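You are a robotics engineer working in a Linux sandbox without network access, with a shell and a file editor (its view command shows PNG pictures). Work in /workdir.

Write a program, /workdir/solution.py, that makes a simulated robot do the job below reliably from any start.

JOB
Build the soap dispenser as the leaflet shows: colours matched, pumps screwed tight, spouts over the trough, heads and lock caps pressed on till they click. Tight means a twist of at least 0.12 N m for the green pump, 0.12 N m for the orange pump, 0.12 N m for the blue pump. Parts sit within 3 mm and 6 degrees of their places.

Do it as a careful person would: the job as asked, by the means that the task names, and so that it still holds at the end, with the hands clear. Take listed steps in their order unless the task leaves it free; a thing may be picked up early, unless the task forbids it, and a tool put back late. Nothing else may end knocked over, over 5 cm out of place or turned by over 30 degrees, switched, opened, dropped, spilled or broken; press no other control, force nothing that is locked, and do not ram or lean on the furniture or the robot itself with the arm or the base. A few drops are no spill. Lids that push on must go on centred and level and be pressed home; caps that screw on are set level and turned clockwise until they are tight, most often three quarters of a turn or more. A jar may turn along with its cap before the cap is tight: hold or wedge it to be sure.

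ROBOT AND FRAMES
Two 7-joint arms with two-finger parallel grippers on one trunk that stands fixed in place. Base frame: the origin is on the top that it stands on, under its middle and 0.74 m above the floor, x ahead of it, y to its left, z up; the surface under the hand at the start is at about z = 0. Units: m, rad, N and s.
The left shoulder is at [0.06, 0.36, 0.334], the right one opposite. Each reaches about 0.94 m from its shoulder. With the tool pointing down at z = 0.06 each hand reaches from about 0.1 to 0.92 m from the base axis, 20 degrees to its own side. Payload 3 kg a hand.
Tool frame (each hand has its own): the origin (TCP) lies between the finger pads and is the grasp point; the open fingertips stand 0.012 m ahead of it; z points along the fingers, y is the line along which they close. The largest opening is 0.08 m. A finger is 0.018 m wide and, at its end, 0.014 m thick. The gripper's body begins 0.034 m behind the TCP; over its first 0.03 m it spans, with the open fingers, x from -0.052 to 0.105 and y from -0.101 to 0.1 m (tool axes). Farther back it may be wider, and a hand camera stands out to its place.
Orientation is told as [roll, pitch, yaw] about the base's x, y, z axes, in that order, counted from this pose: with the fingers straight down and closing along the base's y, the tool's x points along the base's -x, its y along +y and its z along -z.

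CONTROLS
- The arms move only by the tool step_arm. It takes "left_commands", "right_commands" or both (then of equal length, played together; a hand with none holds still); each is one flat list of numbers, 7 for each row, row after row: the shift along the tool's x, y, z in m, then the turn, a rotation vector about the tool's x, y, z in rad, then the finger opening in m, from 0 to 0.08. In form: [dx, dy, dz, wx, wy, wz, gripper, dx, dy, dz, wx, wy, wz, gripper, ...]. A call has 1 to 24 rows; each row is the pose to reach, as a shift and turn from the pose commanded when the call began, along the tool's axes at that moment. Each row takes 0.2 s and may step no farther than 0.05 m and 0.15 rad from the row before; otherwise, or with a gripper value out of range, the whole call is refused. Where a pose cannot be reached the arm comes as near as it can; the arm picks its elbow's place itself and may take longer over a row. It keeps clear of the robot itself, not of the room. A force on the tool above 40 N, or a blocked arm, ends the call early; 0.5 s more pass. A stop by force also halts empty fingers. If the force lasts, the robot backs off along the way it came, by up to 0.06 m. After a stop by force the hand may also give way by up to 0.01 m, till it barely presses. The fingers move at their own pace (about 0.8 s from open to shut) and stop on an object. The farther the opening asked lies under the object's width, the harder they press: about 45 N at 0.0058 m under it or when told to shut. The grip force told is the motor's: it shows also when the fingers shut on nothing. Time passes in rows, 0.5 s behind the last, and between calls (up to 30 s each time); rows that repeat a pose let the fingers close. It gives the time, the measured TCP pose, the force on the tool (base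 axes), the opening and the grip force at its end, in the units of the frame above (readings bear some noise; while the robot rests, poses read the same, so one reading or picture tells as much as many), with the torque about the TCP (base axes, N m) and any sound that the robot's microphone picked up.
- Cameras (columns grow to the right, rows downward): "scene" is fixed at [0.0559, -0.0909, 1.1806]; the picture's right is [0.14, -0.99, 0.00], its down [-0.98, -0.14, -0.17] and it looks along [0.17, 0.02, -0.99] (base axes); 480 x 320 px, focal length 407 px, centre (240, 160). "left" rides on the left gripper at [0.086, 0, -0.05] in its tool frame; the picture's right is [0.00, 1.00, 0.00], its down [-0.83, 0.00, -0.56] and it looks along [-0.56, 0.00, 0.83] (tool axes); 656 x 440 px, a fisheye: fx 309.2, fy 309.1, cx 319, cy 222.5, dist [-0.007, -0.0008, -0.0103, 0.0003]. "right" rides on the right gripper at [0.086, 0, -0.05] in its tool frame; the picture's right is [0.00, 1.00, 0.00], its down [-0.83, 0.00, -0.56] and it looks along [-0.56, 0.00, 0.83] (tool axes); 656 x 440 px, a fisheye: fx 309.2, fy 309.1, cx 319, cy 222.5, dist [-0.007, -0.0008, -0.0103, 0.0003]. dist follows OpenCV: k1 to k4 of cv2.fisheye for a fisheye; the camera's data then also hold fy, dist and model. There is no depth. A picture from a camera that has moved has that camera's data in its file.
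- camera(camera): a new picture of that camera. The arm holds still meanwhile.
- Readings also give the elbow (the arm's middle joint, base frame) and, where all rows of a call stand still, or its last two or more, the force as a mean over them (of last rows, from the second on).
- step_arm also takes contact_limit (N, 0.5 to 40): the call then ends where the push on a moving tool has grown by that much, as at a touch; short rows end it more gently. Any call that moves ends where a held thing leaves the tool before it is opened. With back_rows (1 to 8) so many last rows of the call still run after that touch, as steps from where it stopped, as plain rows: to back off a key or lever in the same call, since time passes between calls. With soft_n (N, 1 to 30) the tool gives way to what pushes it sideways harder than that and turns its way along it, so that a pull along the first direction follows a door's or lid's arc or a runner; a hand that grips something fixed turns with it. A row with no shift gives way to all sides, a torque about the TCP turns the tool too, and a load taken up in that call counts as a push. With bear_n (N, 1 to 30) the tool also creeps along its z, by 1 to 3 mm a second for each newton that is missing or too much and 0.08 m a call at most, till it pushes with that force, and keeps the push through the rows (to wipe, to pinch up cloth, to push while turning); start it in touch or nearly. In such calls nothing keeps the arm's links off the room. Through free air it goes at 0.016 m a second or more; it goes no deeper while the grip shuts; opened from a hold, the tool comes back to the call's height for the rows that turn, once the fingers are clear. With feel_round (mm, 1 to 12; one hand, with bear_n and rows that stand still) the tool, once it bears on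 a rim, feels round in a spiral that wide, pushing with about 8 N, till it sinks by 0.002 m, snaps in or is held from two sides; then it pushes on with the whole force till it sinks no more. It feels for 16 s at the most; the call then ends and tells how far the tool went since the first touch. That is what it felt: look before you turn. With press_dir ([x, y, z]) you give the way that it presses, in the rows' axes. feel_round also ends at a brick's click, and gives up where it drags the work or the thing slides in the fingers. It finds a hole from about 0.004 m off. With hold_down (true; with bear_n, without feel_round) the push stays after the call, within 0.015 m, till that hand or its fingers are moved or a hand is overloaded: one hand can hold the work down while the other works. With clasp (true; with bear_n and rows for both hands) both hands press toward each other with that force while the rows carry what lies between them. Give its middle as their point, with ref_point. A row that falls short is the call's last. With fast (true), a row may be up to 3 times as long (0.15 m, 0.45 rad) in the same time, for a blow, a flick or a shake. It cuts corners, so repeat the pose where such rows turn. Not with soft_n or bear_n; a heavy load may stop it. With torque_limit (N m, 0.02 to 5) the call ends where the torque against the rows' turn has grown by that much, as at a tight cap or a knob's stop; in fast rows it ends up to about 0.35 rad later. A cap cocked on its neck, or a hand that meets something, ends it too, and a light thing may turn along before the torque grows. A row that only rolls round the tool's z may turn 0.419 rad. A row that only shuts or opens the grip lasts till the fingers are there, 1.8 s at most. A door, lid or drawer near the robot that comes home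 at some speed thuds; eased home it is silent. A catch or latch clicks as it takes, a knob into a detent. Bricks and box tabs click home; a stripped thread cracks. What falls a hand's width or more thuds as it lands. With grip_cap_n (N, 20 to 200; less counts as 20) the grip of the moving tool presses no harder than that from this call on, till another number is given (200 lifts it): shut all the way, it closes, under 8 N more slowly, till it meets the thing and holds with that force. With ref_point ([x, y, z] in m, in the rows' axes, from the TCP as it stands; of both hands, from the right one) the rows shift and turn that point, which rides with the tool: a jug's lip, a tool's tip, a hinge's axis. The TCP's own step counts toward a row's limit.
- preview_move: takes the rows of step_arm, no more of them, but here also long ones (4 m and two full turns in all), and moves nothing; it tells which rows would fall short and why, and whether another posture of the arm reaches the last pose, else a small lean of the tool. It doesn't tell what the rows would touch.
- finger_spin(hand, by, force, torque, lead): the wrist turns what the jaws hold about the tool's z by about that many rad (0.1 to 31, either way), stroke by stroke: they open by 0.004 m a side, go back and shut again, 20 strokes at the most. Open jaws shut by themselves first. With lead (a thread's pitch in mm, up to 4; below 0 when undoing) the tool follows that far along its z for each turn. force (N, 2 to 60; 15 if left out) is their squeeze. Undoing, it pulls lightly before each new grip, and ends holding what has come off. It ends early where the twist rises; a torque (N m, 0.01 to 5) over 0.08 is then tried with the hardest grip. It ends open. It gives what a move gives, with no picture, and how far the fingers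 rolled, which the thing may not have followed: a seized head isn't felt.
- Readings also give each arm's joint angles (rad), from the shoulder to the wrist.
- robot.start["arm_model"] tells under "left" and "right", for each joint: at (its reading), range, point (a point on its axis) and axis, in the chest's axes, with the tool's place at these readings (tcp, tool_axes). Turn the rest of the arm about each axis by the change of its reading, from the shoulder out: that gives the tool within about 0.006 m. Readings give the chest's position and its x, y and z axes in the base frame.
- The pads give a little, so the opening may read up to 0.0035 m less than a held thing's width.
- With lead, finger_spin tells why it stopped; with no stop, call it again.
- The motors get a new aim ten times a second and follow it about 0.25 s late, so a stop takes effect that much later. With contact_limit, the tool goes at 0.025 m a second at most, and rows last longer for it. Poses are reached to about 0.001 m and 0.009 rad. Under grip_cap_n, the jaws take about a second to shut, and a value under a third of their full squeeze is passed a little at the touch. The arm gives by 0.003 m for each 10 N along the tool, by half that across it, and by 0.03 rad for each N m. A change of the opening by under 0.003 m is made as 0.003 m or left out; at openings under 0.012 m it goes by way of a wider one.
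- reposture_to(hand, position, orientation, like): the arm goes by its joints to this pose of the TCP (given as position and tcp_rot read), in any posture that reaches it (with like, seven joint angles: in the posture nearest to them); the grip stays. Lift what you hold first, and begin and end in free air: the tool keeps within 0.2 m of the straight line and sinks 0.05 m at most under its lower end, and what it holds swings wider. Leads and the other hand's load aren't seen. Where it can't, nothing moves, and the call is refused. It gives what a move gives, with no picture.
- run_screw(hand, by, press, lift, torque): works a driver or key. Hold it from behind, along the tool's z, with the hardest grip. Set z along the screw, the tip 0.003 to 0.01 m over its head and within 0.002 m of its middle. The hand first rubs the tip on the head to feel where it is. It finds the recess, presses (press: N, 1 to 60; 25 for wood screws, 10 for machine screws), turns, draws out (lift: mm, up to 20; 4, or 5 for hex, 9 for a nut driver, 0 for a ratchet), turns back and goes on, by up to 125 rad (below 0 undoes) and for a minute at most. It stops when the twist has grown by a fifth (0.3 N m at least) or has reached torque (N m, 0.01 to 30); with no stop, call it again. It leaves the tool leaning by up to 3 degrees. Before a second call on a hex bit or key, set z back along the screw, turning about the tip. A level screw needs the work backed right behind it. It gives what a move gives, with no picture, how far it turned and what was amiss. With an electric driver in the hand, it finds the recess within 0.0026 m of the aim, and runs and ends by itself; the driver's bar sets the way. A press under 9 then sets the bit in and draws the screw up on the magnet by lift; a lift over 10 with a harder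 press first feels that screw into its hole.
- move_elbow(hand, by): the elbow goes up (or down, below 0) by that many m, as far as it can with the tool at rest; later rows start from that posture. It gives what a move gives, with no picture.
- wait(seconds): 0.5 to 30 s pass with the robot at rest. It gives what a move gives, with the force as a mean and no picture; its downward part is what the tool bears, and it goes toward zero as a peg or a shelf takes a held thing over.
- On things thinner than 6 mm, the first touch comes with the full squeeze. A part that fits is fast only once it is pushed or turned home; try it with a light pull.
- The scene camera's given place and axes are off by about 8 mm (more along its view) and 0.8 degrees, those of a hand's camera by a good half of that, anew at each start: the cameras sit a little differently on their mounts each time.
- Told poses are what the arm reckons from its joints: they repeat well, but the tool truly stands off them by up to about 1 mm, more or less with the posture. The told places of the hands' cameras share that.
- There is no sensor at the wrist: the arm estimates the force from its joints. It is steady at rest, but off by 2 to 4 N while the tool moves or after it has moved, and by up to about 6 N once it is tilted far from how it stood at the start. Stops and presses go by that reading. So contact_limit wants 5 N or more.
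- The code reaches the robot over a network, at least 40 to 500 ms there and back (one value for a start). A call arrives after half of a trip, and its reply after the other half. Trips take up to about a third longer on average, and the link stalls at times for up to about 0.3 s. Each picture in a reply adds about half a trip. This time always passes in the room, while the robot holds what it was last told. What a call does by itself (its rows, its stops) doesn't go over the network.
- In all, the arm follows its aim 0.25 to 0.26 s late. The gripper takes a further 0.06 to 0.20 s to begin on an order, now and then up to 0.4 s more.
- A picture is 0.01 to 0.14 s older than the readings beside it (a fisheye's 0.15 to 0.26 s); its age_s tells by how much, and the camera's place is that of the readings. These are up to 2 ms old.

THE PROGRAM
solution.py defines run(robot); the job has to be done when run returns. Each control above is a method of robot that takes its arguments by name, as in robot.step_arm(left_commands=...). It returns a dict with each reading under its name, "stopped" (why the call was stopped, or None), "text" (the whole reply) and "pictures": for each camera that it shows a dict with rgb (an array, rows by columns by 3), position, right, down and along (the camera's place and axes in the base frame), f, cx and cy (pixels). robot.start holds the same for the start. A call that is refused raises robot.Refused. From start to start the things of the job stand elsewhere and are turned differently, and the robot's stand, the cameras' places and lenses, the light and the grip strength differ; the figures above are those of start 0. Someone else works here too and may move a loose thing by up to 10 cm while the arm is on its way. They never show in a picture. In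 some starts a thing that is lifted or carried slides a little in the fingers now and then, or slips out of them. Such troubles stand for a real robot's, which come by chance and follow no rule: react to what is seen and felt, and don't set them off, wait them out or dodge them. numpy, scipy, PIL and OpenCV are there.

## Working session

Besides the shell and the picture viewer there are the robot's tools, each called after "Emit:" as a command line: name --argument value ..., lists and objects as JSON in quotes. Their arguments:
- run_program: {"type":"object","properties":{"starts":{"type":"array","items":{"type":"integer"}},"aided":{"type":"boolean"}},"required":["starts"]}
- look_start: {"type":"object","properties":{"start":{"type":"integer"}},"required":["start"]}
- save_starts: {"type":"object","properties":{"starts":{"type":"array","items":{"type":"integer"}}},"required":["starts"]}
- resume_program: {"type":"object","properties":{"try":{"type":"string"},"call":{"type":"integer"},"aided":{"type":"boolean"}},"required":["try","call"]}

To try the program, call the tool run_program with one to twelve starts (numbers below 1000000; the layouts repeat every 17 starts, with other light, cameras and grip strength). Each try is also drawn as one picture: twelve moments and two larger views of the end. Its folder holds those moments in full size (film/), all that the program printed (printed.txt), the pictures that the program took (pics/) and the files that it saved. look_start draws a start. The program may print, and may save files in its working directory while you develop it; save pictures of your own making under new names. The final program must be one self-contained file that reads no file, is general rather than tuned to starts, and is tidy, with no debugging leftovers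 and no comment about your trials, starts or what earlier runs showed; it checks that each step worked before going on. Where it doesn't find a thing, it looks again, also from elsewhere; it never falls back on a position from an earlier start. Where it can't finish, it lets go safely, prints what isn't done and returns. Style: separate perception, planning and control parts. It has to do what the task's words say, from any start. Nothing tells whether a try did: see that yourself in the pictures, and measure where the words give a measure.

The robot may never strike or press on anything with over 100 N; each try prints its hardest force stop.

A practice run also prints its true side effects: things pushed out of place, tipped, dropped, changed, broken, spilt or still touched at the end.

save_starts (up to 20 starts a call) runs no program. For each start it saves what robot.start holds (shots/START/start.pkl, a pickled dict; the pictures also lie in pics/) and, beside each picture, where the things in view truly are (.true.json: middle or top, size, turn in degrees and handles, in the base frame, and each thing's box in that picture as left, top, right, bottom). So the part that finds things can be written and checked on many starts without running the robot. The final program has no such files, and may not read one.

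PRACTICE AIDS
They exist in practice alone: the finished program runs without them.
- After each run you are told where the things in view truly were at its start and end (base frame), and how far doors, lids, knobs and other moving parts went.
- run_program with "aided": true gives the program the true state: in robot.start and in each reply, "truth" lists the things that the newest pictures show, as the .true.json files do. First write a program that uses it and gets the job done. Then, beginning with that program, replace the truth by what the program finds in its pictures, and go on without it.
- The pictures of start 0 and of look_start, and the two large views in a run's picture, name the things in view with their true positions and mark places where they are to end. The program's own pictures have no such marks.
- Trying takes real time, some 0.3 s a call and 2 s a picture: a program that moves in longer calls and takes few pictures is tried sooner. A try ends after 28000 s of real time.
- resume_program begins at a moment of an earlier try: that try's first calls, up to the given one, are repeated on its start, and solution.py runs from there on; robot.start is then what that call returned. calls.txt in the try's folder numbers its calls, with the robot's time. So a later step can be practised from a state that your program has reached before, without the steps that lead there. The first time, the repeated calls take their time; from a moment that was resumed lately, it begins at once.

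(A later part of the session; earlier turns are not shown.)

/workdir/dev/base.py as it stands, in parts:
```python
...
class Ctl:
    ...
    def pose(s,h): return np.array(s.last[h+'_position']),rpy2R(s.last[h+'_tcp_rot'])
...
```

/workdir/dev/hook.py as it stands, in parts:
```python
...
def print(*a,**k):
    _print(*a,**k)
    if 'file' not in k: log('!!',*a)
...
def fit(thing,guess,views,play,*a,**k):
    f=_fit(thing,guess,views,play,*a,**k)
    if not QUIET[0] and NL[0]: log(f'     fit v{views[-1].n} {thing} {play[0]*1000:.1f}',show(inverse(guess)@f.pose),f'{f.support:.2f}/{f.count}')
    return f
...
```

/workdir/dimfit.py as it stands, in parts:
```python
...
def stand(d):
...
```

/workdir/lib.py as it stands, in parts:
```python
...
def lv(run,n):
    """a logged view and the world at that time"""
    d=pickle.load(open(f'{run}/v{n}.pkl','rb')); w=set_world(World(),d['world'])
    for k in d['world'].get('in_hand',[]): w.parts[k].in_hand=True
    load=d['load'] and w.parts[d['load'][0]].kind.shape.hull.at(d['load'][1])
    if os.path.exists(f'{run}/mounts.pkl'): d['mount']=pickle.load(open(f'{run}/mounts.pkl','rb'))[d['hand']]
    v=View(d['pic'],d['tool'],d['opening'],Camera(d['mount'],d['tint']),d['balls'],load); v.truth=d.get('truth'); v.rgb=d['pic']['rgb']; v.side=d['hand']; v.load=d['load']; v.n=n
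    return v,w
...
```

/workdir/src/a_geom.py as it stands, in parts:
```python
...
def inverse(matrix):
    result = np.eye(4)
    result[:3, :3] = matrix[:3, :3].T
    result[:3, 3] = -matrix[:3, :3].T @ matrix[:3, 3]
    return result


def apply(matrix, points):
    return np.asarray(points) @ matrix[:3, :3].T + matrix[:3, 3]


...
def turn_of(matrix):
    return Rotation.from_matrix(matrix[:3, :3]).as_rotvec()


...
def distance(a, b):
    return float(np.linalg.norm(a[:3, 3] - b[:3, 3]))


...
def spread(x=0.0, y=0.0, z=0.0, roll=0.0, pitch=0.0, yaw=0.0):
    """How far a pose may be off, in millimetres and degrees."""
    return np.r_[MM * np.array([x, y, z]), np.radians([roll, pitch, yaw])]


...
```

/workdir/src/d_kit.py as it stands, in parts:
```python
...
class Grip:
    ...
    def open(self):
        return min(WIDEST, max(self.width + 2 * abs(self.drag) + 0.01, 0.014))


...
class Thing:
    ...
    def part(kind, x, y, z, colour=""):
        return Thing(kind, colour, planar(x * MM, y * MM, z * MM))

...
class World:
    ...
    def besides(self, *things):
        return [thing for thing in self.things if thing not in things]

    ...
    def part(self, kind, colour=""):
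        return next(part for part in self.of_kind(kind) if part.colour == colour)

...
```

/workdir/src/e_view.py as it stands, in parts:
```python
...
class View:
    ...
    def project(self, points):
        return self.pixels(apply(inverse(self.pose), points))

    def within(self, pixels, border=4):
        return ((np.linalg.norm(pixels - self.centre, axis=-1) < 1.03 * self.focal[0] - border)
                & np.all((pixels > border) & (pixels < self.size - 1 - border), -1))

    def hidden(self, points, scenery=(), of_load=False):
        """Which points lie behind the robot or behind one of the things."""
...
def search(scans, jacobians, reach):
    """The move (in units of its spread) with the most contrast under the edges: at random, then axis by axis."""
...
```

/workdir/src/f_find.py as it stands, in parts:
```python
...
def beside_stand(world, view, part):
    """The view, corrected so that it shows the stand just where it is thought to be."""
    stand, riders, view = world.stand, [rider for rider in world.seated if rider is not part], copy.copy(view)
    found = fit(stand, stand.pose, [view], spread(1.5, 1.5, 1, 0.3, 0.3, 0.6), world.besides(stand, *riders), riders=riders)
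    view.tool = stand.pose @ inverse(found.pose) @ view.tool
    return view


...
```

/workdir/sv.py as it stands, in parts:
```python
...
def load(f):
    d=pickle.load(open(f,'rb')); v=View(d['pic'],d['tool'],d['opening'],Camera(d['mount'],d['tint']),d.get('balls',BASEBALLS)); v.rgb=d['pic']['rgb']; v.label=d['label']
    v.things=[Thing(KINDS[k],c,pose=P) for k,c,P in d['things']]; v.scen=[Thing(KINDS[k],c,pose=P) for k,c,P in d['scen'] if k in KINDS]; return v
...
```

```bash
cd /workdir && sed -n 331,620p src/g_plan.py; cat src/h_control.py src/i_scout.py
```

```text
    return list(dict.fromkeys(grip for room, grip in sorted(rated, key=lambda option: -option[0]) if room > 0))[:30]


def free_grips(space, part, count=4000):
    """Grips from any side, on any two opposite faces, that have room where the part lies. Central and deep ones cost less."""
    hull, middle, found = part.kind.shape.hull, part.kind.shape.outline.poses[0][:3, 3], []
    for axis, width, low, high in part.kind.pinches:
        points, backs = MM * RANDOM.uniform(low, high, (count, 3)), RANDOM.uniform(0, FINGER_AHEAD - MM, count)
        across = pose(turn=((0, 0, math.pi / 2), (0, 0, 0), (math.pi / 2, 0, 0))[axis])
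        tools = np.array([pose(point) @ across @ planar(yaw=math.pi * (index % 2)) @ pose(turn=(0, angle, 0)) @ planar(z=-back)
                          for index, (point, back, angle) in enumerate(zip(points, backs, RANDOM.uniform(0, 2 * math.pi, count)))])
        turned = np.array(part.kind.symmetries)[RANDOM.integers(part.kind.turns, size=count)] @ tools
        grip = Grip(None, width * MM, ROUGH)
        rooms = np.minimum(room_for(space, part.pose @ turned, grip.open),
                           hand_boxes(grip.width + 2 * MM).at(tools).gaps_to(hull, 0.01).min(-1) * 20)
        costs = ROUGH + 20 * np.linalg.norm(points - middle, axis=1) + 100 * backs + 150 * np.maximum(0.008 - rooms, 0)
        found += [replace(grip, tool=tools[index], cost=costs[index]) for index in np.flatnonzero(rooms > 0)[:150]]
    return found


def leaving(space, part, place, grip, held, rise):
    """The best visit that leaves the part at the place, or a little over it where the fingers need the room."""
    for short in sorted({0, part.kind.fall}):
        leave = visit(space, part, alike(part, raised(place, short)), held, grip.open, max(rise - short, 0.004))
        if leave:
            return replace(leave, place=raised(leave.place, -short), short=short)
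    return None


class Seating:
    """The ways to carry a part to its seat in one grip, among the given things."""

    def __init__(self, world, part, things):
        self.part, self.goal, self.spaces = part, world.goal(part), spaces_among(world, things)
        self.leave = functools.cache(self._leave)

    def _leave(self, hand, grip):
        return leaving(self.spaces[hand], self.part, self.goal, grip, inverse(grip.tool), self.part.kind.entry)

    def _reached_with(self, grips):
        return any((hand, grip) not in self.part.failed and self.leave(hand, grip) for grip in grips for hand in HANDS)

    def grips(self):
        """The grips worth trying: the usual ones, or odd ones where those do not reach the seat; none if it is shut off."""
        grips = self.part.kind.fine_grips
        if not self._reached_with(grips):
            grips = odd_grips(self.spaces, self.part, raised(self.goal, self.part.kind.fall), False)
        return sorted(grips, key=lambda grip: grip.cost) if self._reached_with(grips) else []

    def cheapest(self, start):
        """The cheapest way from start, or None."""
        best = None
        for grip, hand in itertools.product(self.grips, HANDS):
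            if best and grip.cost + 0.2 > best.cost:
                break
            take = self.leave(hand, grip) and taking(self.spaces[hand], self.part, start, grip)
            way = take and Transfer(self.part, hand, grip, take, self.leave(hand, grip), True)
            if way and (not best or way.cost < best.cost):
                best = way
        return best


def easiest_takes(world, part, things, count, grips=None):
    ways = itertools.islice(takes(spaces_among(world, things), part, part.pose, grips or part.kind.grips), count)
    return sorted(ways, key=lambda way: way.cost)


def ease(world, part, things):
    return min([way.cost for way in easiest_takes(world, part, things, 2)], default=np.inf)


def at_its_turn(world, part):
    """The other things as they will stand once all parts before this one are seated."""
    earlier = world.parts[:world.parts.index(part)]
    return [replace(other, pose=world.goal(other)) for other in earlier] + world.besides(part, *earlier)


def can_rest(part, grip, rest):
    """Whether the hand keeps clear of the table when it holds the part in this rest."""
    tools = np.array(alike(part, raised(rest, part.kind.fall))) @ grip.tool
    palm, tips = (boxes.at(tools).bounds()[0][..., 2].min(1) for boxes in (PALM, fingers(grip.open)))
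    return np.any((palm > PALM_GAP) & (tips > FINGER_GAP))


def free_spots(world, part, hand, rest):
    """Places on the table for the part to rest so, far from everything else and handy for the hand; the best first.

    Chance decides between spots that are about as good, so that a second attempt differs from the first.
    """
    low, high = np.maximum(world.table[0] + 0.15, (0.14, -0.75)), np.minimum(world.table[1] - 0.15, (0.62, 0.75))
    yaws = np.arange(0, 2 * math.pi / (1 if tilt_of(rest) else part.kind.turns), math.pi / 4)
    spots = np.array([planar(x, y, 0, yaw) for x in np.arange(low[0], high[0], 0.04)
                      for y in np.arange(low[1], high[1], 0.04) for yaw in yaws])
    low, high = part.kind.shape.outline.at(rest).bounds()
    column = Boxes.spanning(np.c_[low[0], high[0] + (0, 0, 0.1)])
    others = Boxes.joined([ROBOT_FEET] + [thing.hull for thing in world.besides(part)])
    room = column.at(spots).gaps_to(others, 0.12)[:, 0]
    reach = np.linalg.norm(spots[:, :2, 3] - ARMS[hand].base[:2, 3], axis=1)
    onward = np.linalg.norm(spots[:, :2, 3] - world.stand.pose[:2, 3], axis=1)
    costs = 4 * np.maximum(np.abs(reach - 0.45) - 0.12, 0) + onward - 12 * room + RANDOM.uniform(0, 0.15, len(spots))
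    chosen = []
    for index in np.argsort(costs):
        if room[index] > 0.03 and all(distance(spots[index], spot) + 0.1 * angle_between(spots[index], spot) > 0.07 for spot in chosen):
            chosen.append(spots[index])
            yield spots[index] @ rest
            if len(chosen) == max(20, 5 * len(yaws)):
                return


class Relaying:
    """The ways to set a part down on a free spot, from which it can go on to its seat.

    It is stood upright if that can be done. A plate, or a part that was found toppled, may be laid down instead.
    """

    def __init__(self, world, part, origin):
        self.world, self.part = world, part
        self.spaces = spaces_among(world, world.besides(part))
        self.seating = Seating(world, part, at_its_turn(world, part))
        self.uprights = [UPRIGHT] * (part.kind is not PUMP)
        self.lays = part.kind.lays * (part.kind is PLATE or tilt_of(origin) > 0.6)
        self.any_rests = (*self.uprights, *part.kind.lays, *part.kind.falls)
        self.stands_up = functools.cache(lambda hand, grip: self.upright(hand, grip, inverse(grip.tool)))

    def usable(self, grips, rests):
        return [grip for grip in grips if any(can_rest(self.part, grip, rest) for rest in rests)]

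    def _visits(self, hand, grip, held, rests):
        """Visits to the free spots: the easy ones as they come, then the others."""
        hard = []
        for rest in rests:
            for place in free_spots(self.world, self.part, hand, rest) if can_rest(self.part, grip, rest) else ():
                leave = leaving(self.spaces[hand], self.part, place, grip, held, 0)
                if leave and leave.cost < 2.5:
                    yield leave
                elif leave:
                    hard.append(leave)
        yield from sorted(hard, key=lambda leave: leave.cost)[:4]

    def upright(self, hand, grip, held, limit=np.inf):
        """A visit that leaves the part upright where it can be seated for less than the limit, or None."""
        for leave in self._visits(hand, grip, held, self.uprights):
            onward = self.seating.cheapest(leave.place)
            if onward and onward.cost < limit:
                return leave
        return None

    def lying(self, hand, grip, held):
        """A visit that lays the part down where another grip can stand it up or seat it, or None."""
        righting = self.usable(self.part.kind.grips, self.uprights)
        for leave in self._visits(hand, grip, held, self.lays):
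            place = settled(self.part, leave.place, ROLL)
            ways = takes(self.spaces, self.part, place, righting)
            if any(way.take.cost < 2 and self.stands_up(way.hand, way.grip) for way in ways) or self.seating.cheapest(place):
                return leave
        return None

    def anyhow(self, hand, grip, held):
        """A visit that leaves the part in the open in any way, a different one each time; or None."""
        leaves = list(itertools.islice(self._visits(hand, grip, held, self.any_rests), 6))
        return leaves[RANDOM.integers(len(leaves))] if leaves else None


def relay(world, part, limit=np.inf, grips=None, anyhow=False):
    """A way to bring the part out into the open, or None."""
    relaying = Relaying(world, part, part.pose)
    stages = [(relaying.uprights, functools.partial(relaying.upright, limit=limit)),
              (relaying.lays * math.isinf(limit), relaying.lying), (relaying.any_rests * anyhow, relaying.anyhow)]
    for rests, leave in stages:
        usable = relaying.usable(grips or part.kind.grips, rests)
        for way in easiest_takes(world, part, world.besides(part), 12, usable)[:5] if usable and relaying.seating.grips else ():
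            way.leave = leave(way.hand, way.grip, inverse(way.grip.tool))
            if way.leave:
                return way
    return None


def hemmed_in(world, part):
    """A way to bring a part out into the open that none of the usual grips can take, or None."""
    spaces = spaces_among(world, world.besides(part))
    grips = odd_grips(spaces, part, part.pose, True) + (free_grips(spaces[HANDS[0]], part) if part.handled else [])
    return relay(world, part, grips=grips, anyhow=part.handled) if grips else None


def near(thing, other, reach):
    return thing.kind.shape.outline.at(thing.pose).gaps_to(other.kind.shape.outline.at(other.pose), reach)[0] < reach


def sits_crooked(part, origin):
    """A head that is taken from a tilted rest may sit crooked in the fingers. It is better stood upright first."""
    return part.kind is HEAD and tilt_of(origin) > 0.15 and part.relays < 4


def next_transfer(world, part):
    """The next carry on the way to seating the part, or None.

    A later part that the growing dispenser would shut in is fetched out first. A part that cannot go to its seat
    in one grip is set down in the open. If no hand can get at it or at its seat, a neighbour is.
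    """
    loose = [other for other in world.parts if other is not part and other.loose]
    for other in loose:
        if near(other, world.stand, 0.12):
            later = ease(world, other, at_its_turn(world, other))
            now = ease(world, other, world.besides(other)) if later > 2 else later
            way = hemmed_in(world, other) if np.isinf(now) else later > now + 1.5 and relay(world, other)
            if way:
                return way
    seating = Seating(world, part, world.besides(part))
    way, crooked = seating.cheapest(part.pose), sits_crooked(part, part.pose)
    if way and way.cost < way.take.cost + ROUGH and not crooked:
        return way
    way = relay(world, part, way.cost - way.take.cost - 1 if way and not crooked else np.inf) or way
    cramped = part if seating.grips else replace(part, pose=seating.goal)
    neighbours = sorted((other for other in loose if near(other, cramped, 0.1)), key=lambda other: distance(other.pose, cramped.pose))
    return way or next(filter(None, (relay(world, other) for other in neighbours)), None) or hemmed_in(world, part)


def placing(world, hand, load, seats):
    """Where a load goes: to its seat if that is wanted and can be done, or else to a free spot, or back."""
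    part, grip, held, relaying = load.part, load.grip, load.held, Relaying(world, load.part, load.origin)
    space = relaying.spaces[hand]
    seats = seats and not grip.rough and not sits_crooked(part, load.origin)
    seat = seats and leaving(space, part, world.goal(part), grip, held, part.kind.entry)
    leave = (seat or relaying.upright(hand, grip, held) or relaying.lying(hand, grip, held)
             or leaving(space, part, load.origin, grip, held, part.kind.lift) or relaying.anyhow(hand, grip, held))
    return Transfer(part, hand, grip, None, leave, bool(seat))


@dataclass
class Stance:
    """How a hand works straight down on a seated part: the tool's poses from there upward, and its sweep to each side."""
    hand: str
    tools: list
    posture: np.ndarray
    sweep: float


def stance(world, part, height, opening, sweeps):
    """The easiest stance with the tool that high over the part's seat, or None."""
    best, boxes = (np.inf, None), hand_boxes(opening)
    for hand, space in spaces_among(world, world.besides(part)).items():
        for sweep, yaw in itertools.product(sweeps, np.radians(np.arange(0, 360, 30))):
            tool = world.goal(part) @ planar(z=height, yaw=yaw) @ TOOL_DOWN
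            tools = [tool @ planar(yaw=sweep), tool @ planar(yaw=-sweep), tool @ planar(z=-0.06)]
            course = space.lets_work(densely(tools), opening) and space.course(tools, boxes)
            cost = course and course[0] + 2 * (sweeps[0] - sweep) - 100 * space.gap(fingers(opening), densely(tools), 0.008).min()
            if course and cost < best[0]:
                best = cost, Stance(hand, [tool, tools[-1]], course[1][-1], sweep)
    return best[1]


def sight(point, ray, yaw, pitch, mount):
    """The tool's pose at which the point lies at the end of the ray, which is told in the camera's frame."""
    tool = planar(yaw=yaw) @ pose(turn=(0, pitch, 0)) @ TOOL_DOWN
    return shifted(tool, point - apply(tool @ mount, ray))


def vantages(world, hands, point, distances, count, taken=()):
    """Hands and postures that show the point from as many different sides as possible, in a handy order.

    A hand with a load looks past it.
    """
    options = []
    for hand in hands:
        space, boxes, mount = Space(world, hand.name, world.things, CLUTTER + 0.015), hand.boxes, hand.camera.mount
        ray = unit(np.array([0.7 if hand.load else 0, 0, 1]))
        for yaw, pitch in itertools.product(np.radians(np.arange(-135, 181, 45) + RANDOM.uniform(-15, 15)), (0, DOWNWARD)):
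            for away in distances:
                tool = sight(point, away * ray, yaw, pitch, mount)
                course = space.gap(boxes, [tool])[0] >= TRAVEL_GAP and space.course([tool], boxes)
                if course:
                    options.append((course[0] + 3 * away, hand.name, course[1][-1], tool @ mount))
                    break
    chosen = []
    while options and len(chosen) < count:
        eyes = [*taken, *(option[3] for option in chosen)]
        novelty = [min([angle_between(eye, other) + 4 * distance(eye, other) for other in eyes], default=0) - cost
                   for cost, _, _, eye in options]
        chosen.append(options.pop(np.argmax(novelty)))
    return [(hand, posture) for _, hand, posture, _ in sorted(chosen, key=lambda option: (option[1], option[2][6]))]
# ======================================================================================
# Control: one hand's moves, grip and camera
# ======================================================================================

SWING = np.array([0.9] * 6 + [2.0])     # longest move of each joint in one call
TOUCH = 8                               # force that counts as a touch
OUT_OF_REACH = "out of reach"


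class Trouble(Exception):
    """A step did not go as planned."""


class Blocked(Trouble):
    """The hand does not get to where it was meant to go."""


def floats(values):
    return [float(value) for value in np.ravel(values)]


class Hand:
    """Drives one arm and keeps its latest readings."""

    def __init__(self, robot, world, name):
        self.robot, self.world, self.name = robot, world, name
        self.arm = ARMS[name]
        self.camera = None
        self.load = None
        self.way_out = []       # poses that lead from the place of work into free air
        self.clicked = False
        self._read(robot.start)
        self.aim = self.pose
        self.opening = min(WIDEST, self.width)

    def _read(self, reply):
        def reading(key):
            return reply[f"{self.name}_{key}"]

        self.pose = pose(reading("position"), Rotation.from_euler("xyz", reading("tcp_rot")).as_rotvec()) @ TOOL_DOWN
        self.force, self.torque = np.array(reading("contact_force")), np.array(reading("torque"))
        self.width = reading("gripper_width")
        self.world.postures[self.name] = self.arm.from_readings(np.array(reading("joint angles")))
        self.stopped = reply.get("stopped") or OUT_OF_REACH * (OUT_OF_REACH in reply.get("text", ""))
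        self.clicked |= any(sound in (reply.get("heard") or "") for sound in ("snap", "click"))
        if self.stopped:
            self.aim = self.pose
        if self.load:
            self._mind_load()

    def _mind_load(self):
        part = self.load.part
        part.pose = self.pose @ self.load.held
        if "left the tool" in self.stopped or not self.spans(self.load.grip.width):
            part.pose = raised(part.pose, -part.hull.bounds()[0][:, 2].min())
            part.in_hand, part.askew, self.load = False, True, None
            raise Trouble(f"the {part} has slipped out of the fingers")

    @property
    def posture(self):
        return self.world.postures[self.name]

    @property
    def boxes(self):
        return hand_boxes(self.width, self.load.part, self.load.held) if self.load else hand_boxes(self.width)

    def play(self, tools, **options):
        """Runs the tool through the poses, one row each. Tells whether it got to the end."""
        for first in range(0, len(tools), 24):
            steps = [inverse(self.aim) @ tool for tool in tools[first:first + 24]]
            rows = [[*step[:3, 3], *turn_of(step), self.opening] for step in steps]
            reply = self.robot.step_arm(**{f"{self.name}_commands": floats(rows)}, **options)
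            self.aim = self.aim @ pose(steps[-1][:3, 3], turn_of(steps[-1]))
            self._read(reply)
            if self.stopped:
                return False
        return True

    def move(self, *tools, step=0.025, **options):
        return self.play(densely([self.aim, *tools], step, 0.12)[1:], **options)

    def open_to(self, opening):
        if opening != self.opening:
            self.opening = opening
            self.play([self.aim])

    def creep(self, *tools, gently=False):
        """Moves on till the first touch; gently where one is expected. Tells whether there was none."""
        return self.move(*tools, step=0.0025 if gently else 0.008, contact_limit=TOUCH)

    def steer(self, tool, points):
        """Goes to the pose, and makes up for sticking joints till the points, which ride with the tool, are in line."""
        self.move(tool)
        for _ in range(3):
            if np.linalg.norm((apply(self.pose, points) - apply(tool, points))[:, :2], axis=1).max() < 0.5 * MM:
                break
            self.move(*between(self.aim, tool @ inverse(self.pose) @ self.aim, [0.6]))

    def bear(self, force, **options):
        """Pushes straight down for a second."""
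        self.play([self.aim] * 5, bear_n=force, press_dir=floats(-self.aim[2, :3]), **options)
        self.aim = self.pose

    def retreat(self):
        """Goes on along the way out, if it is still on it, and opens empty fingers. Tells whether it got to the end."""
        free = self.move(*[tool for tool in self.way_out if tool[2, 3] > self.pose[2, 3] + MM])
        self.way_out = []
        if free and not self.load:
            self.open_to(WIDEST)
        return free

    def spans(self, width):
        """Whether the shut fingers have something of that width between them."""
        return max(0.3 * width, width - 6 * MM) < self.width < width + 3 * MM

    def close_on(self, part, grip):
        """Shuts the fingers, which centre and square the part between them. Tells whether they hold it."""
        self.open_to(0)
        if self.spans(grip.width):
            meant = inverse(grip.tool)
            off = (inverse(self.pose) @ part.pose - meant)[:3, 3] * (1, 0, 1)
            self.load = Load(part, grip, shifted(meant, off * (np.linalg.norm(off) < 3 * MM)), part.pose)
            part.in_hand, part.handled, part.on, part.askew, self.clicked = True, True, None, False, False
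        return part.in_hand

    def let_go(self):
        load, self.load = self.load, None
        load.part.in_hand = False
        self.open_to(load.grip.open)

    def swing(self, posture, split=True):
        """A straight move of the joints. One that is refused is tried in halves, and then as a move of the tool."""
        tool = self.arm.tool(posture)
        angles = Rotation.from_matrix((tool @ TOOL_DOWN)[:3, :3]).as_euler("xyz")
        try:
            reply = self.robot.reposture_to(hand=self.name, position=floats(tool[:3, 3]), orientation=floats(angles),
                                            like=floats(self.arm.to_readings(posture)))
        except self.robot.Refused:
            if split:
                self.swing((self.posture + posture) / 2, False)
                self.swing(posture, False)
            else:
                self.move(*self.arm.tool(np.linspace(self.posture, posture, 6)[1:]))
        else:
            self.aim = tool
            self._read(reply)
        if self.stopped:
            raise Blocked(f"the {self.name} arm was stopped on its way: {self.stopped}")

    def route(self, posture):
        """A path round everything that is known, and over the clutter if there is one; or None."""
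        space = Space(self.world, self.name, self.world.things, other_posture=self.world.postures[OTHER[self.name]])
        return space.path(posture, self.boxes, CLUTTER) or space.path(posture, self.boxes, 0)

    def travel(self, posture):
        self.retreat()
        path = self.route(posture)
        if not path and self.pose[2, 3] < 0.3 and self.creep(raised(self.aim, 0.05)):
            path = self.route(posture)
        if not path:
            raise Blocked(f"the {self.name} arm finds no free path")
        for goal in path:
            count = math.ceil(np.abs((goal - self.posture) / SWING).max())
            for stop in np.linspace(self.posture, goal, count + 1)[1:]:
                self.swing(stop)

    def look(self):
        self._read(self.robot.wait(seconds=0.5))
        picture = self.robot.camera(camera=self.name)["pictures"][self.name]
        if self.camera is None:
            axes = Rotation.from_matrix(np.c_[picture["right"], picture["down"], picture["along"]])
            self.camera = Camera(inverse(self.pose) @ pose(picture["position"], axes.as_rotvec()), np.zeros(2))
        load = self.load and self.load.part.kind.shape.hull.at(self.load.held)
        return View(picture, self.pose, self.width, self.camera, arm_balls(self.world.postures), load)


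class Crew:
    """Both hands. Only one of them is away from its parking posture at a time."""

    def __init__(self, robot, world):
        self.hands = {name: Hand(robot, world, name) for name in HANDS}

    def __iter__(self):
        return iter(self.hands.values())

    @property
    def loaded(self):
        return next((hand for hand in self if hand.load), None)

    def park(self, names=HANDS):
        for name in names:
            if np.abs(self.hands[name].posture - PARK).max() > 0.05:
                self.hands[name].travel(PARK)

    def bring(self, name, posture):
        self.park([OTHER[name]])
        self.hands[name].travel(posture)
        return self.hands[name]
# ======================================================================================
# The job: getting to know the room and the things
# ======================================================================================

# Grids of points over which the table is searched, one after another: their x, and their y from the stand's.
SWEEPS = (((0.13, 0.42), (-0.39, -0.13, 0.13, 0.39)), ((0.02, 0.28, 0.55), (-0.52, -0.26, 0, 0.26, 0.52)),
          ((0.15, 0.4), (-0.65, -0.2, 0.2, 0.65)))


class Scout:
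    """Takes the pictures that tell where the room and the things are."""

    def __init__(self, world, crew):
        self.world, self.crew = world, crew

    def views_from(self, stations):
        views = []
        for name, posture in stations:
            try:
                views.append(self.crew.bring(name, posture).look())
            except Blocked as trouble:
                print(f"a view is left out: {trouble}")
        return views

    def views_of(self, point, distances, count, hands=None, unlike=()):
        return self.views_from(vantages(self.world, hands or self.crew, point, distances, count, [view.pose for view in unlike]))

    def overview(self):
        return self.views_from([(name, posture) for name in HANDS for posture in (PEER, PARK)])

    def learn_room(self):
        """Raises the hands and finds the table, the walls and the leaflet from above."""
        world = self.world
        ahead, left = np.max([hand.pose[:2, 3] for hand in self.crew], 0) + 0.13
        world.room = Boxes.joined([blanket(0.28, beyond=0.42), walls(max(0.75, ahead), max(0.5, left))])
        for hand in self.crew:
            hand.move(raised(hand.aim, 0.1))
        self.crew.park()
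        views = self.overview()
        for hand in self.crew:
            hand.camera.table_tint = table_tint([view for view in views if view.camera is hand.camera])
        world.table = Survey(views).table()
        world.leaflet.pose = find_leaflet(world, views)
        if world.leaflet.pose is not None:
            world.room = walls(*world.table[1])
        return views

    def calibrate(self, views):
        """Learns how each camera truly sits on its hand, from views all round the stand."""
        world = self.world
        for hand in self.crew:
            best = 0.5
            for _ in range(3):
                for _, place in survey_of(world, views).matches(world.stand, np.eye(4), 1):
                    around = self.views_of(place[:3, 3] + (0, 0, 0.02), (0.27, 0.35), 8, [hand])
                    trials = [calibrate(world.stand, place @ planar(yaw=twin), around, [world.leaflet])
                              for twin in STAND.twins if around]
                    best, hand.camera.mount = max([(best, hand.camera.mount), *trials], key=lambda trial: trial[0])
                if best > 0.65:
                    break
                views = self.overview()

    def survey(self, recalibrate=False):
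        """Finds everything anew. Looks closer at what has fallen or is in doubt, and elsewhere for what is missing."""
        world, views = self.world, [hand.look() for hand in self.crew] + self.overview()
        if world.stand.pose is None:
            world.stand.pose = getattr(survey_of(world, views).find(world.stand), "pose", None)
        middle = np.mean(world.table, 0)[1] if world.stand.pose is None else world.stand.pose[1, 3]
        unsure = [part for part in world.parts if part.askew]
        for tries, (xs, ys) in enumerate(SWEEPS):
            sought = {thing: thing.pose for thing in unsure if thing.pose is not None}
            if not tries or len(sought) < len(unsure):
                views += self.sweep(xs, middle + np.array(ys))
            for thing, place in sought.items():
                thing.askew |= tries > 1 and thing in world.parts
                views += self.views_of(place[:3, 3], (0.22, 0.28, 0.35), 4 if thing.askew else 2)
            doubtful = locate(world, views)
            if recalibrate and not tries:
                marks = [thing for thing in world.besides(*doubtful) if thing.kind not in (LEAFLET, CRADLE, PLATE, CAP)]
                Adjustment(marks, views, world.besides(*marks)).refine()
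                doubtful = locate(world, views)
            strayed = [thing for thing, place in sought.items() if thing.askew and distance(thing.pose, place) > 0.05]
            unsure = doubtful + [thing for thing in strayed if thing not in doubtful]
            if not unsure:
                break

    def seek_stand(self, hand):
        """Looks for the stand round its last known place. Tells whether it was found."""
        views = self.views_of(self.world.stand.pose[:3, 3], (0.3, 0.38), 3, [hand])
        return bool(views) and relocate_stand(self.world, views)

    def sweep(self, xs, ys):
        stations = [station for x in xs for y in ys for station in vantages(self.world, self.crew, (x, y, 0), (0.35,), 1)]
        return self.views_from(sorted(stations, key=lambda station: (station[0], station[1][0])))
```

```bash
cd /workdir && grep -n "def hidden" -A16 src/e_view.py; grep -n "def cast" -A22 src/b_shape.py | head -60; grep -n "^def fit(" -A32 src/e_view.py; cat t138.py; sed -n 1,60p lib.py
```

```text
85:    def hidden(self, points, scenery=(), of_load=False):
86-        """Which points lie behind the robot or behind one of the things."""
87-        eye = self.pose[:3, 3]
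88-        rays, depth = unit(points - eye), np.linalg.norm(points - eye, axis=1)
89-        near, far, _ = (self.hand if of_load else self.loaded_hand).at(self.tool).depths(eye, rays)
90-        hidden = np.any((near < far) & (near > 0) & (near < depth), 0)
91-        centres, radii = self.balls[:, :3] - eye, self.balls[:, 3]
92-        along = rays @ centres.T
93-        hidden |= np.any((along > radii) & (along < depth[:, None]) & (np.sum(centres ** 2, 1) - along ** 2 < radii ** 2), 1)
94-        for thing in scenery:
95-            near, far, _ = thing.kind.shape.outline.at(thing.pose).depths(eye, rays)
96-            crossing = np.flatnonzero((near[0] < np.minimum(far[0], depth)) & ~hidden)
97-            if len(crossing):
98-                local = inverse(thing.pose)
99-                first = thing.kind.shape.cast(apply(local, eye), rays[crossing] @ local[:3, :3].T)[0]
100-                hidden[crossing] = first < depth[crossing] - 1.5 * MM
101-        return hidden
172:    def cast(self, eye, rays):
173-        """Depth of the first surface that each ray meets, whether it faces up and whether it has the thing's colour."""
174-        def within_circle(x, y, radius):
175-            dx, dy = eye[0] - x, eye[1] - y
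176-            a = rays[:, 0] ** 2 + rays[:, 1] ** 2 + 1e-12
177-            b = dx * rays[:, 0] + dy * rays[:, 1]
178-            square = b * b - a * (dx * dx + dy * dy - radius * radius)
179-            root = np.sqrt(np.maximum(square, 0))
180-            return np.where(square > 0, (-b - root) / a, np.inf), np.where(square > 0, (-b + root) / a, -np.inf)
181-
182-        def at_height(z):
183-            return (z - eye[2]) / (rays[:, 2] + 1e-12)
184-
185-        crossings = [self.boxes.depths(eye, rays)]
186-        for x, y, radius, low, high in self.cylinders:
187-            enter, leave = within_circle(x, y, radius)
188-            first, last = np.sort([at_height(low), at_height(high)], axis=0)
189-            crossings.append((np.maximum(enter, first), np.minimum(leave, last), first >= enter))
190-        near, far, on_top = (np.vstack(column) for column in zip(*crossings))
191-        for x, y, radius, low in self.holes:
192-            enter, leave = within_circle(x, y, radius)
193-            leave = np.minimum(leave, np.where(at_height(low) > 0, at_height(low), np.inf))
194-            inside = (enter < near) & (near < leave)
252:def fit(thing, guess, views, play, scenery=(), pivot=None, riders=()):
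253-    """Pose of a thing near the guess that best explains the views. The play is told in the pivot's frame."""
254-    pivot = guess if pivot is None else pivot
255-    drift, place = np.zeros(6), guess
256-    for stage, window in enumerate((2.0, 1.6, 1.1)):
257-        scans = scan_group(thing, place, riders, views, scenery, 4)
258-        jacobians = [scan.jacobian(pivot) * play for scan in scans]
259-        jacobian, move = np.vstack(jacobians), np.zeros(6)
260-        if len(jacobian) < 12:
261-            return Fit(guess, 0.0, 0)
262-        reach = min(60, 2.8 * np.linalg.norm(jacobian, axis=1).max())
263-        if stage == 0 and reach > 4:
264-            scans = scan_group(thing, place, riders, views, scenery, reach)
265-            move = search(scans, jacobians, reach)
266-        move, agreed = settle(scans, jacobian, move, drift, window)
267-        drift += move
268-        place = pivot @ pose(*np.split(drift * play, 2)) @ inverse(pivot) @ guess
269-    return Fit(place, support_of(agreed, np.vstack([scan.pull for scan in scans]) @ pivot[:3, :3]), len(agreed))
270-
271-
272-def centred(camera, views):
273-    """The camera's mount, moved sideways so that its views show the two open fingers as each other's mirror image."""
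274-    ys = MM * np.linspace(-65, 65, 1301)
275-    points = np.stack(np.meshgrid(4 * MM, ys, MM * np.arange(-5, 8)), -1)[:, 0]
276-    shades = np.median([view.image.at(view.project(apply(view.tool, points))) for view in views if view.camera is camera], 0)
277-    slopes = ndimage.gaussian_filter1d(np.log(shades.sum(2)), 4, axis=0, order=1) * (np.abs(ys) > 22 * MM)[:, None]
278-    mismatch = sum(np.convolve(row, row, "same") for row in slopes.T)
279-    return planar(y=-ys[np.argmin(mismatch + 9 * (np.abs(ys) > 26 * MM))] / 2) @ camera.mount
280-
281-
282-class Adjustment:
283-    """The poses of resting things and the mounts of the cameras that show them, as one set of unknowns.
284-
from lib import *
for i in map(int,sys.argv[1:]):
    w=found(i); o=[]; t0=time.time()
    for p in w.parts: p.pose,p.on=w.goal(p),w.stand
    for k,p in enumerate(w.parts[:4]):
        p.pose=w.goal(p)@pose(turn=((0.14 if (i+k)%2 else -0.14)*(k<3),0,0)); p.on=None; p.askew=p.handled=True
        way=next_transfer(w,p)
        o.append('-' if not way else f"{way.hand[0]}{p.kind.grips.index(way.grip) if way.grip in p.kind.grips else -1}:{way.cost:.1f}{'' if way.seats else 'R'}")
        p.pose,p.on=w.goal(p),w.stand
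    print(i,show(w.stand.pose),o,round(time.time()-t0),flush=True)
import os,glob,pickle,time,sys,warnings
import numpy as np
for _f in sorted(glob.glob('/workdir/src/*.py')): exec(compile(open(_f).read(),_f,'exec'))
DEBUG=False
np.set_printoptions(precision=4,suppress=True,linewidth=170)
BASEBALLS=np.array([(0.06,y,z,0.08) for y in(-.36,.36) for z in(0.05,0.14,0.22,0.3)])
def told(p):
    T=np.eye(4); T[:3,:3]=Rotation.from_matrix(np.c_[p['right'],p['down'],p['along']]).as_matrix(); T[:3,3]=p['position']; return T
def oldview(run,n,mount=None,opening=0.08):
    d=pickle.load(open(f'{run}/{n}.pkl','rb')); p=d['pic']; tool=np.eye(4); tool[:3,3],tool[:3,:3]=d['pose']
    M=np.eye(4); M[:3,:3]=np.c_[(0,1,0),(-0.8267,0,-0.5627),(-0.5627,0,0.8267)]; M[:3,:3]=Rotation.from_matrix(M[:3,:3]).as_matrix(); M[:3,3]=(0.086,0,-0.05)
    v=View(p,told(p)@inverse(M),opening,Camera(M,None) if mount is None else mount,BASEBALLS); v.rgb=p['rgb']
    if v.camera.table_tint is None: v.camera.table_tint=mode_tint(v)
    v.x=0; v.name=n; v.truth=d.get('truth'); return v
def show(T): return f'{(T[:3,3]*1000).round(2)} yaw {np.degrees(yaw_of(T)):.2f} tilt {np.degrees(tilt_of(T)):.2f}'
def overlay(items,size=(480,360),cols=4,name='pics/a.png',pad=12,whole=False):
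    """items: (view,[(kind,pose)...],scenery,label)"""
    ims=[]
    for v,things,scen,label in items:
        uvs=[v.project(EdgeScan(k,P,v,scen,2).points) for k,P in things]; uv=np.vstack(uvs+[np.zeros((0,2))])
        if not len(uv) or whole: lo,hi=np.array([0,0.]),np.array([656,440.])
        else: lo,hi=uv.min(0)-pad,uv.max(0)+pad
        sc=min(size[0]/(hi-lo)[0],size[1]/(hi-lo)[1]); c=(lo+hi)/2
        M=np.array([[-sc,0,size[0]/2+sc*c[0]],[0,-sc,size[1]/2+sc*c[1]]])
        im=cv2.warpAffine(v.rgb,M,size,flags=cv2.INTER_CUBIC); im=(255*(im/255.)**0.7).astype(np.uint8)
        for u,col in zip(uvs,itertools.cycle([(255,0,60),(255,255,0),(0,255,255)])):
            for q in u@M[:,:2].T+M[:,2]: cv2.circle(im,(int(q[0]*16),int(q[1]*16)),12,col,-1,cv2.LINE_AA,4)
        cv2.putText(im,label,(3,14),0,0.5,(255,255,0)); ims.append(im)
    cols=min(cols,len(ims))
    while len(ims)%cols: ims.append(ims[0]*0)
    cv2.imwrite(name,np.vstack([np.hstack(ims[i:i+cols]) for i in range(0,len(ims),cols)])[...,::-1])

def mode_tint(v):
    t=v.raw_tint.values[20:-20:3,100:-100:3].reshape(-1,2); c=np.median(t,0)
    for r in(0.1,0.06,0.04,0.03,0.03): c=t[np.linalg.norm(t-c,axis=1)<r].mean(0)
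    return c

def views_of(f,told=False):
    cams={}; V=[]
    for d in pickle.load(open(f,'rb')):
        cam=cams.setdefault(d['hand'],Camera(d['told'] if told else d['mount'],d['tint']))
        v=View(d['pic'],d['tool'],0.08,cam,d['balls']); v.rgb=d['pic']['rgb']; v.side=d['hand']; V.append(v)
    return V

def survey_views(run):
    cams={}; out={}
    for f in ('mid','cal_left','cal_right','high'):
        out[f]=[]
        for d in pickle.load(open(f'{run}/{f}.pkl','rb')):
            cam=cams.setdefault(d['hand'],Camera(d['mount'],d['tint']))
            if f.startswith('cal'): cam.mount=d['mount']
            v=View(d['pic'],d['tool'],0.08,cam,d['balls']); v.rgb=d['pic']['rgb']; v.side=d['hand']; out[f].append(v)
    return out
def srun(i): return sorted(glob.glob(f'runs/02[0-2]_start{i}/mid.pkl'))[-1][:-8]
def set_world(w,d):
    w.table=d['table']; w.room=walls(*w.table[1]); w.postures={h:PARK for h in HANDS}
    for t,(P,on) in zip(w.fixtures+w.parts,d['things']): t.pose=P; t.on=None if on is None else w.fixtures[on]
    for k in d.get('askew',[]): w.parts[k].askew=True
    for k in d.get('in_hand',[]): w.parts[k].in_hand=True
    return w
```

```bash
cd /workdir && cat dev/drop.py; cat t91.py; for r in 047_start98 040_start83 042_start91; do grep -n "name plate.*tilt [0-9]" runs/$r/log.txt | grep '\*\*' | tail -4; tail -3 runs/$r/log.txt; done
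```

```text
# ---- practice only: open the fingers now and then in mid carry
DROP={}; ATTEMPTS=5
_run=run
def run(robot):
    rng=np.random.default_rng(int(sum(int(p['rgb'].sum()) for p in robot.start['pictures'].values())))
    for group in DROP_GROUPS: DROP[int(rng.choice(group))]=int(rng.integers(0,3))
    log('inject',DROP); _run(robot)
def _due(s):
    k=s.load and s.world.parts.index(s.load.part)
    return k if s.load and k in DROP else None
_sw=Hand.swing
def _sw2(s,posture,split=True):
    k=_due(s)
    if k is not None:
        DROP[k]-=1
        if DROP[k]<0:
            del DROP[k]; log(f'   INJECT {s.load.part} {show(s.load.part.pose)}')
            s.robot.step_arm(**{f'{s.name}_commands':[0,0,0,0,0,0,0.08]*3}); s.play([s.aim]*6)
    _sw(s,posture,split)
Hand.swing=_sw2
_aim=Builder.aim
def _aim2(s,hand,way,closely):
    if _due(hand) is not None: DROP[_due(hand)]=0; hand.swing(hand.posture)
    return _aim(s,hand,way,closely)
Builder.aim=_aim2
def _build(self):
    self.scout.calibrate(self.scout.learn_room()); self.scout.survey(recalibrate=True); trouble=None
    for part in self.world.parts:
        if part.kind in GOES_ON and not self.world.part(GOES_ON[part.kind],part.colour).done: continue
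        if part.kind in (CAP,PUMP) and not self.world.part(BAR).done: continue
        for attempt in range(ATTEMPTS):
            try:
                if trouble: self.recover(afresh=attempt%2==0)
                trouble=None; self.install(part); break
            except Trouble as t: trouble=t; print(f'{part}: {t}')
    for head in self.world.of_kind(HEAD):
        if head.done and not trouble: self.persist(self.point_spout,head)
Builder.build=_build
DROP_GROUPS=[[0,1,2],[3,7],[4,5,6],[8,9],[10,11,12],[13,14,15]]
# last known true tilts
import pickle,glob,sys,re
for r in sorted(glob.glob(f'runs/{sys.argv[1]}')):
    fs=sorted(glob.glob(r+'/v*.pkl'),key=lambda f:int(re.findall(r'v(\d+)\.pkl',f)[0])); H={}
    for f in fs:
        for t in pickle.load(open(f,'rb')).get('truth') or []:
            if 'plate' in t['name'] and 'holder' not in t['name'] and abs(t['centre'][2]-0.026)<0.0015:
                h=H.setdefault(t['name'][:5],[])
                if not h or h[-1][1]!=t['tilt']: h.append((re.findall(r'v(\d+)\.pkl',f)[0],t['tilt']))
    print(r[-2:],' | '.join(k+' '+' '.join(f'{n}:{t}' for n,t in h) for k,h in H.items()))
734:   ** v293 orange name plate [0.285 0.167 0.026] -> [0.286 0.167 0.026] yaw -88.0->-88.0 tilt 8
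       stand True T[-0.6, 0.5, 0.5] yaw-0.5 tilt0/0
   inseat v339 blue pump head [0.0 0.3 -1.4|1.0 0.0 -0.3] T[-0.2, 0.3, 0.7] yaw0.9 tilt2/1
!! not done: green pump head
24:   ** v37 green name plate [0.233 0.09  0.022] -> [0.339 0.023 0.011] yaw -91.0->-104.0 tilt 82
279:   ** v140 green name plate [ 0.309 -0.111  0.026] -> [ 0.307 -0.111  0.026] yaw 79.0->79.0 tilt 8
280:   ** v140 orange name plate [ 0.296 -0.178  0.026] -> [ 0.297 -0.178  0.026] yaw 79.0->79.0 tilt 8
     t=3217.4 z=147.0 F=[-0.5  3.2 22.5] Tz=0.18 w=0.0216 snap 
   seated [0.8 1.1 -0.8|0.5 -0.1 -0.3] fast=True
!! the dispenser is built
201:   ** v80 green name plate [0.322 0.368 0.026] -> [0.323 0.368 0.026] yaw 83.0->84.0 tilt 8
     t=2911.2 z=142.5 F=[-3.5 -2.8 21.6] Tz=0.09 w=0.022 snap 
   seated [-0.6 0.1 -0.8|0.1 1.5 -0.2] fast=True
!! the dispenser is built
```

```bash
cd /workdir && sed -n 60,110p lib.py | cut -c1-260; cat t134.py | cut -c1-240
```

```text
    return w
def mkviews(L):
    cams={}; V=[]
    for d in L:
        v=View(d['pic'],d['tool'],d.get('opening',0.08),cams.setdefault(d['hand'],Camera(d['mount'],d['tint'])),d['balls']); v.rgb=d['pic']['rgb']; v.side=d['hand']; V.append(v)
    return V
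def wdict(w): return dict(table=w.table,things=[(t.pose,None if t.on is None else w.fixtures.index(t.on)) for t in w.fixtures+w.parts])
Ls=pickle.load(open('/workdir/layouts.pkl','rb'))
def err(i,t):
    o=[]
    if t.pose is None: return (999,0)
    for k,c,P in Ls[i%17]:
        if k==t.kind.name and c==t.colour:
            D=inverse(P)@t.pose; o.append((np.linalg.norm(D[:3,3])*1000,0 if t.kind.turns==ROUND else np.degrees(wrap(yaw_of(D),2*math.pi/t.kind.turns))))
    return min(o) if o else (-1,0)
def errs(i,w): return ' '.join(f'{t}!{e[0]:.0f}/{e[1]:.0f}' for t in w.fixtures+w.parts for e in[err(i,t)] if e[0]>2.5 or abs(e[1])>2.5)
def found(i): return set_world(World(),pickle.load(open(f'/workdir/found{i}.pkl','rb')))
BGR={'green':(60,160,60),'orange':(0,130,255),'blue':(220,100,30),'wood':(120,170,200),'grey':(110,110,110)}
def topmap(w,label='',extra=(),sc=480,x=(-0.1,0.85),y=(-0.7,0.85)):
    im=np.full((int((x[1]-x[0])*sc),int((y[1]-y[0])*sc),3),255,np.uint8)
    def px(P): return np.c_[(y[1]-P[:,1])*sc,(x[1]-P[:,0])*sc]
    def draw(B,col,fill=True):
        for c in B.corners():
            h=cv2.convexHull((px(c)*16).astype(np.int32))
            cv2.fillConvexPoly(im,h,col,cv2.LINE_AA,4) if fill else cv2.polylines(im,[h],True,col,1,cv2.LINE_AA,4)
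    draw(w.room,(220,220,220)); draw(ROBOT_FITTINGS,(200,200,200))
    for s in(-1,1): cv2.circle(im,tuple(px(np.array([[0.06,0.36*s]]))[0].astype(int)),int(0.07*sc),(150,150,150),1)
    for t in w.things: draw(t.hull,BGR[t.tint] if t.kind not in(BAR,TROUGH,CAP) else (200,0,200),t.kind is not LEAFLET and t.kind is not STAND)
    for B,col in extra: draw(B,col,False)
    cv2.putText(im,label,(3,16),0,0.6,(0,0,0)); return im
def sheet(ims,cols=2,name='pics/a.png'):
    ims=list(ims)
    while len(ims)%cols: ims.append(ims[0]*0)
    cv2.imwrite(name,np.vstack([np.hstack(ims[i:i+cols]) for i in range(0,len(ims),cols)]))
def orthoview(v,c,half,z,px=500):
    g=np.linspace(half,-half,px); P=np.stack([c[0]+g[:,None]+0*g,c[1]+g[None,:]+0*g[:,None],z+0*g[:,None]+0*g],-1)
    im=cv2.remap(v.rgb,v.project(P).astype(np.float32),None,cv2.INTER_CUBIC); im=(255*(im/255.)**0.8).astype(np.uint8)[...,::-1].copy()
    for a in np.arange(-1,1,0.05):
        for ax in (0,1):
            k=int(round((c[ax]+half-a)/(2*half)*(px-1)))
            if 0<=k<px:
                s=im[k] if ax==0 else im[:,k]; s[::6]=(0,255,255)
                cv2.putText(im,f'{a*1000:.0f}',(0,k) if ax==0 else (k,10),0,0.35,(0,255,255))
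    return im
def wire(v,B,im,col=(0,255,255),sc=1):
    for c in B.corners():
        for i in range(8):
            for b in (1,2,4):
                if not i&b:
                    P=np.linspace(c[i],c[i|b],40); ok=apply(inverse(v.pose),P)[:,2]>0.01; u=v.project(P)[ok]*sc
                    if len(u)>1: cv2.polylines(im,[(u*16).astype(np.int32)],False,col,1,cv2.LINE_AA,4)
import glob,pickle,re,sys,numpy as np
for r in sorted(glob.glob('runs/'+sys.argv[1]+'_start*')):
    vs=sorted(glob.glob(r+'/v*.pkl'),key=lambda f:-int(re.search(r'v(\d+).pkl',f)[1]))[:14]
    seen={}
    for f in vs:
        for t in pickle.load(open(f,'rb')).get('truth') or []: seen.setdefault(t['name'],t)
    if 'dispenser stand' not in seen: continue
    y=seen['dispenser stand']['yaw']
    print(r[5:],[(round((t['yaw']-y+180)%360-180),t['tilt']) for n,t in sorted(seen.items()) if 'head' in n and t['centre'][2]>0.12])
```

```bash
cd /workdir && grep -n "def lv" -A12 lib.py | cut -c1-260
cat > t140.py <<'EOF'
# plate lean from the last views of runs (assembled dispenser)
from lib import *
import re
def lean_fit(world,part,views):
    views=[beside_stand(world,v,part) for v in views]; goal=world.goal(part,part.pose)
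    return goal,[fit(part,goal@pose(turn=(l,0,0)),views,spread(0.7,0.4,0.5,1.2,0.3,0.3),world.besides(part)) for l in (0,0.14,-0.14)]
for r in sorted(sum((glob.glob('runs/'+a) for a in sys.argv[1:]),[])):
    ns=sorted(int(re.search(r'v(\d+).pkl',f)[1]) for f in glob.glob(r+'/v*.pkl'))[-7:]
    V=[]
    for n in ns:
        v,w=lv(r[5:],n)
        d=pickle.load(open(f'{r}/v{n}.pkl','rb'))
        if not d['load']: V.append((n,v,w,d['truth']))
    if not V or V[-1][2].stand.pose is None: continue
    w=V[-1][2]; V=[x for x in V if distance(x[2].stand.pose,w.stand.pose)<0.004]
    for p in w.parts[:3]:
        if not p.seated: continue
        tr=[t['tilt'] for x in V for t in x[3] or [] if t['name']==f'{p.colour} name plate']
        top=apply(p.pose,np.linspace((-.02,0,.0325),(.02,0,.0325),5))
        good=[x[1] for x in V if x[1].within(x[1].project(top)).all() and x[1].hidden(top,w.besides(p)).mean()<0.5][-3:]
        if not good: print(r[5:],p.colour,'no view'); continue
        goal,F=lean_fit(w,p,good)
        print(r[5:],p.colour,'true',tr[-1:] ,len(good),' '.join(f'{np.degrees(turn_of(inverse(goal)@f.pose)[0]):.1f}:{f.support:.2f}/{f.count}' for f in F),flush=True)
EOF
timeout 500 python t140.py '047_*' '040_start83' '042_*'
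```

```text
114:def lv(run,n):
115-    """a logged view and the world at that time"""
116-    d=pickle.load(open(f'{run}/v{n}.pkl','rb')); w=set_world(World(),d['world'])
117-    for k in d['world'].get('in_hand',[]): w.parts[k].in_hand=True
118-    load=d['load'] and w.parts[d['load'][0]].kind.shape.hull.at(d['load'][1])
119-    if os.path.exists(f'{run}/mounts.pkl'): d['mount']=pickle.load(open(f'{run}/mounts.pkl','rb'))[d['hand']]
120-    v=View(d['pic'],d['tool'],d['opening'],Camera(d['mount'],d['tint']),d['balls'],load); v.truth=d.get('truth'); v.rgb=d['pic']['rgb']; v.side=d['hand']; v.load=d['load']; v.n=n
121-    return v,w
122-def crop(v,point,half=60,size=400,label='',draw=()):
123-    c=v.project(np.array([point]))[0]; sc=size/(2*half)
124-    M=np.array([[-sc,0,size/2+sc*c[0]],[0,-sc,size/2+sc*c[1]]])
125-    im=cv2.warpAffine(v.rgb,M,(size,size),flags=cv2.INTER_CUBIC); im=(255*(im/255.)**0.7).astype(np.uint8)[...,::-1].copy()
126-    for pts,col in draw:Traceback (most recent call last):
  File "/workdir/t140.py", line 11, in <module>
    v,w=lv(r[5:],n)
        ~~^^^^^^^^^
  File "/workdir/lib.py", line 116, in lv
    d=pickle.load(open(f'{run}/v{n}.pkl','rb')); w=set_world(World(),d['world'])
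                  ~~~~^^^^^^^^^^^^^^^^^^^^^^^^
FileNotFoundError: [Errno 2] No such file or directory: '040_start83/v353.pkl'
```

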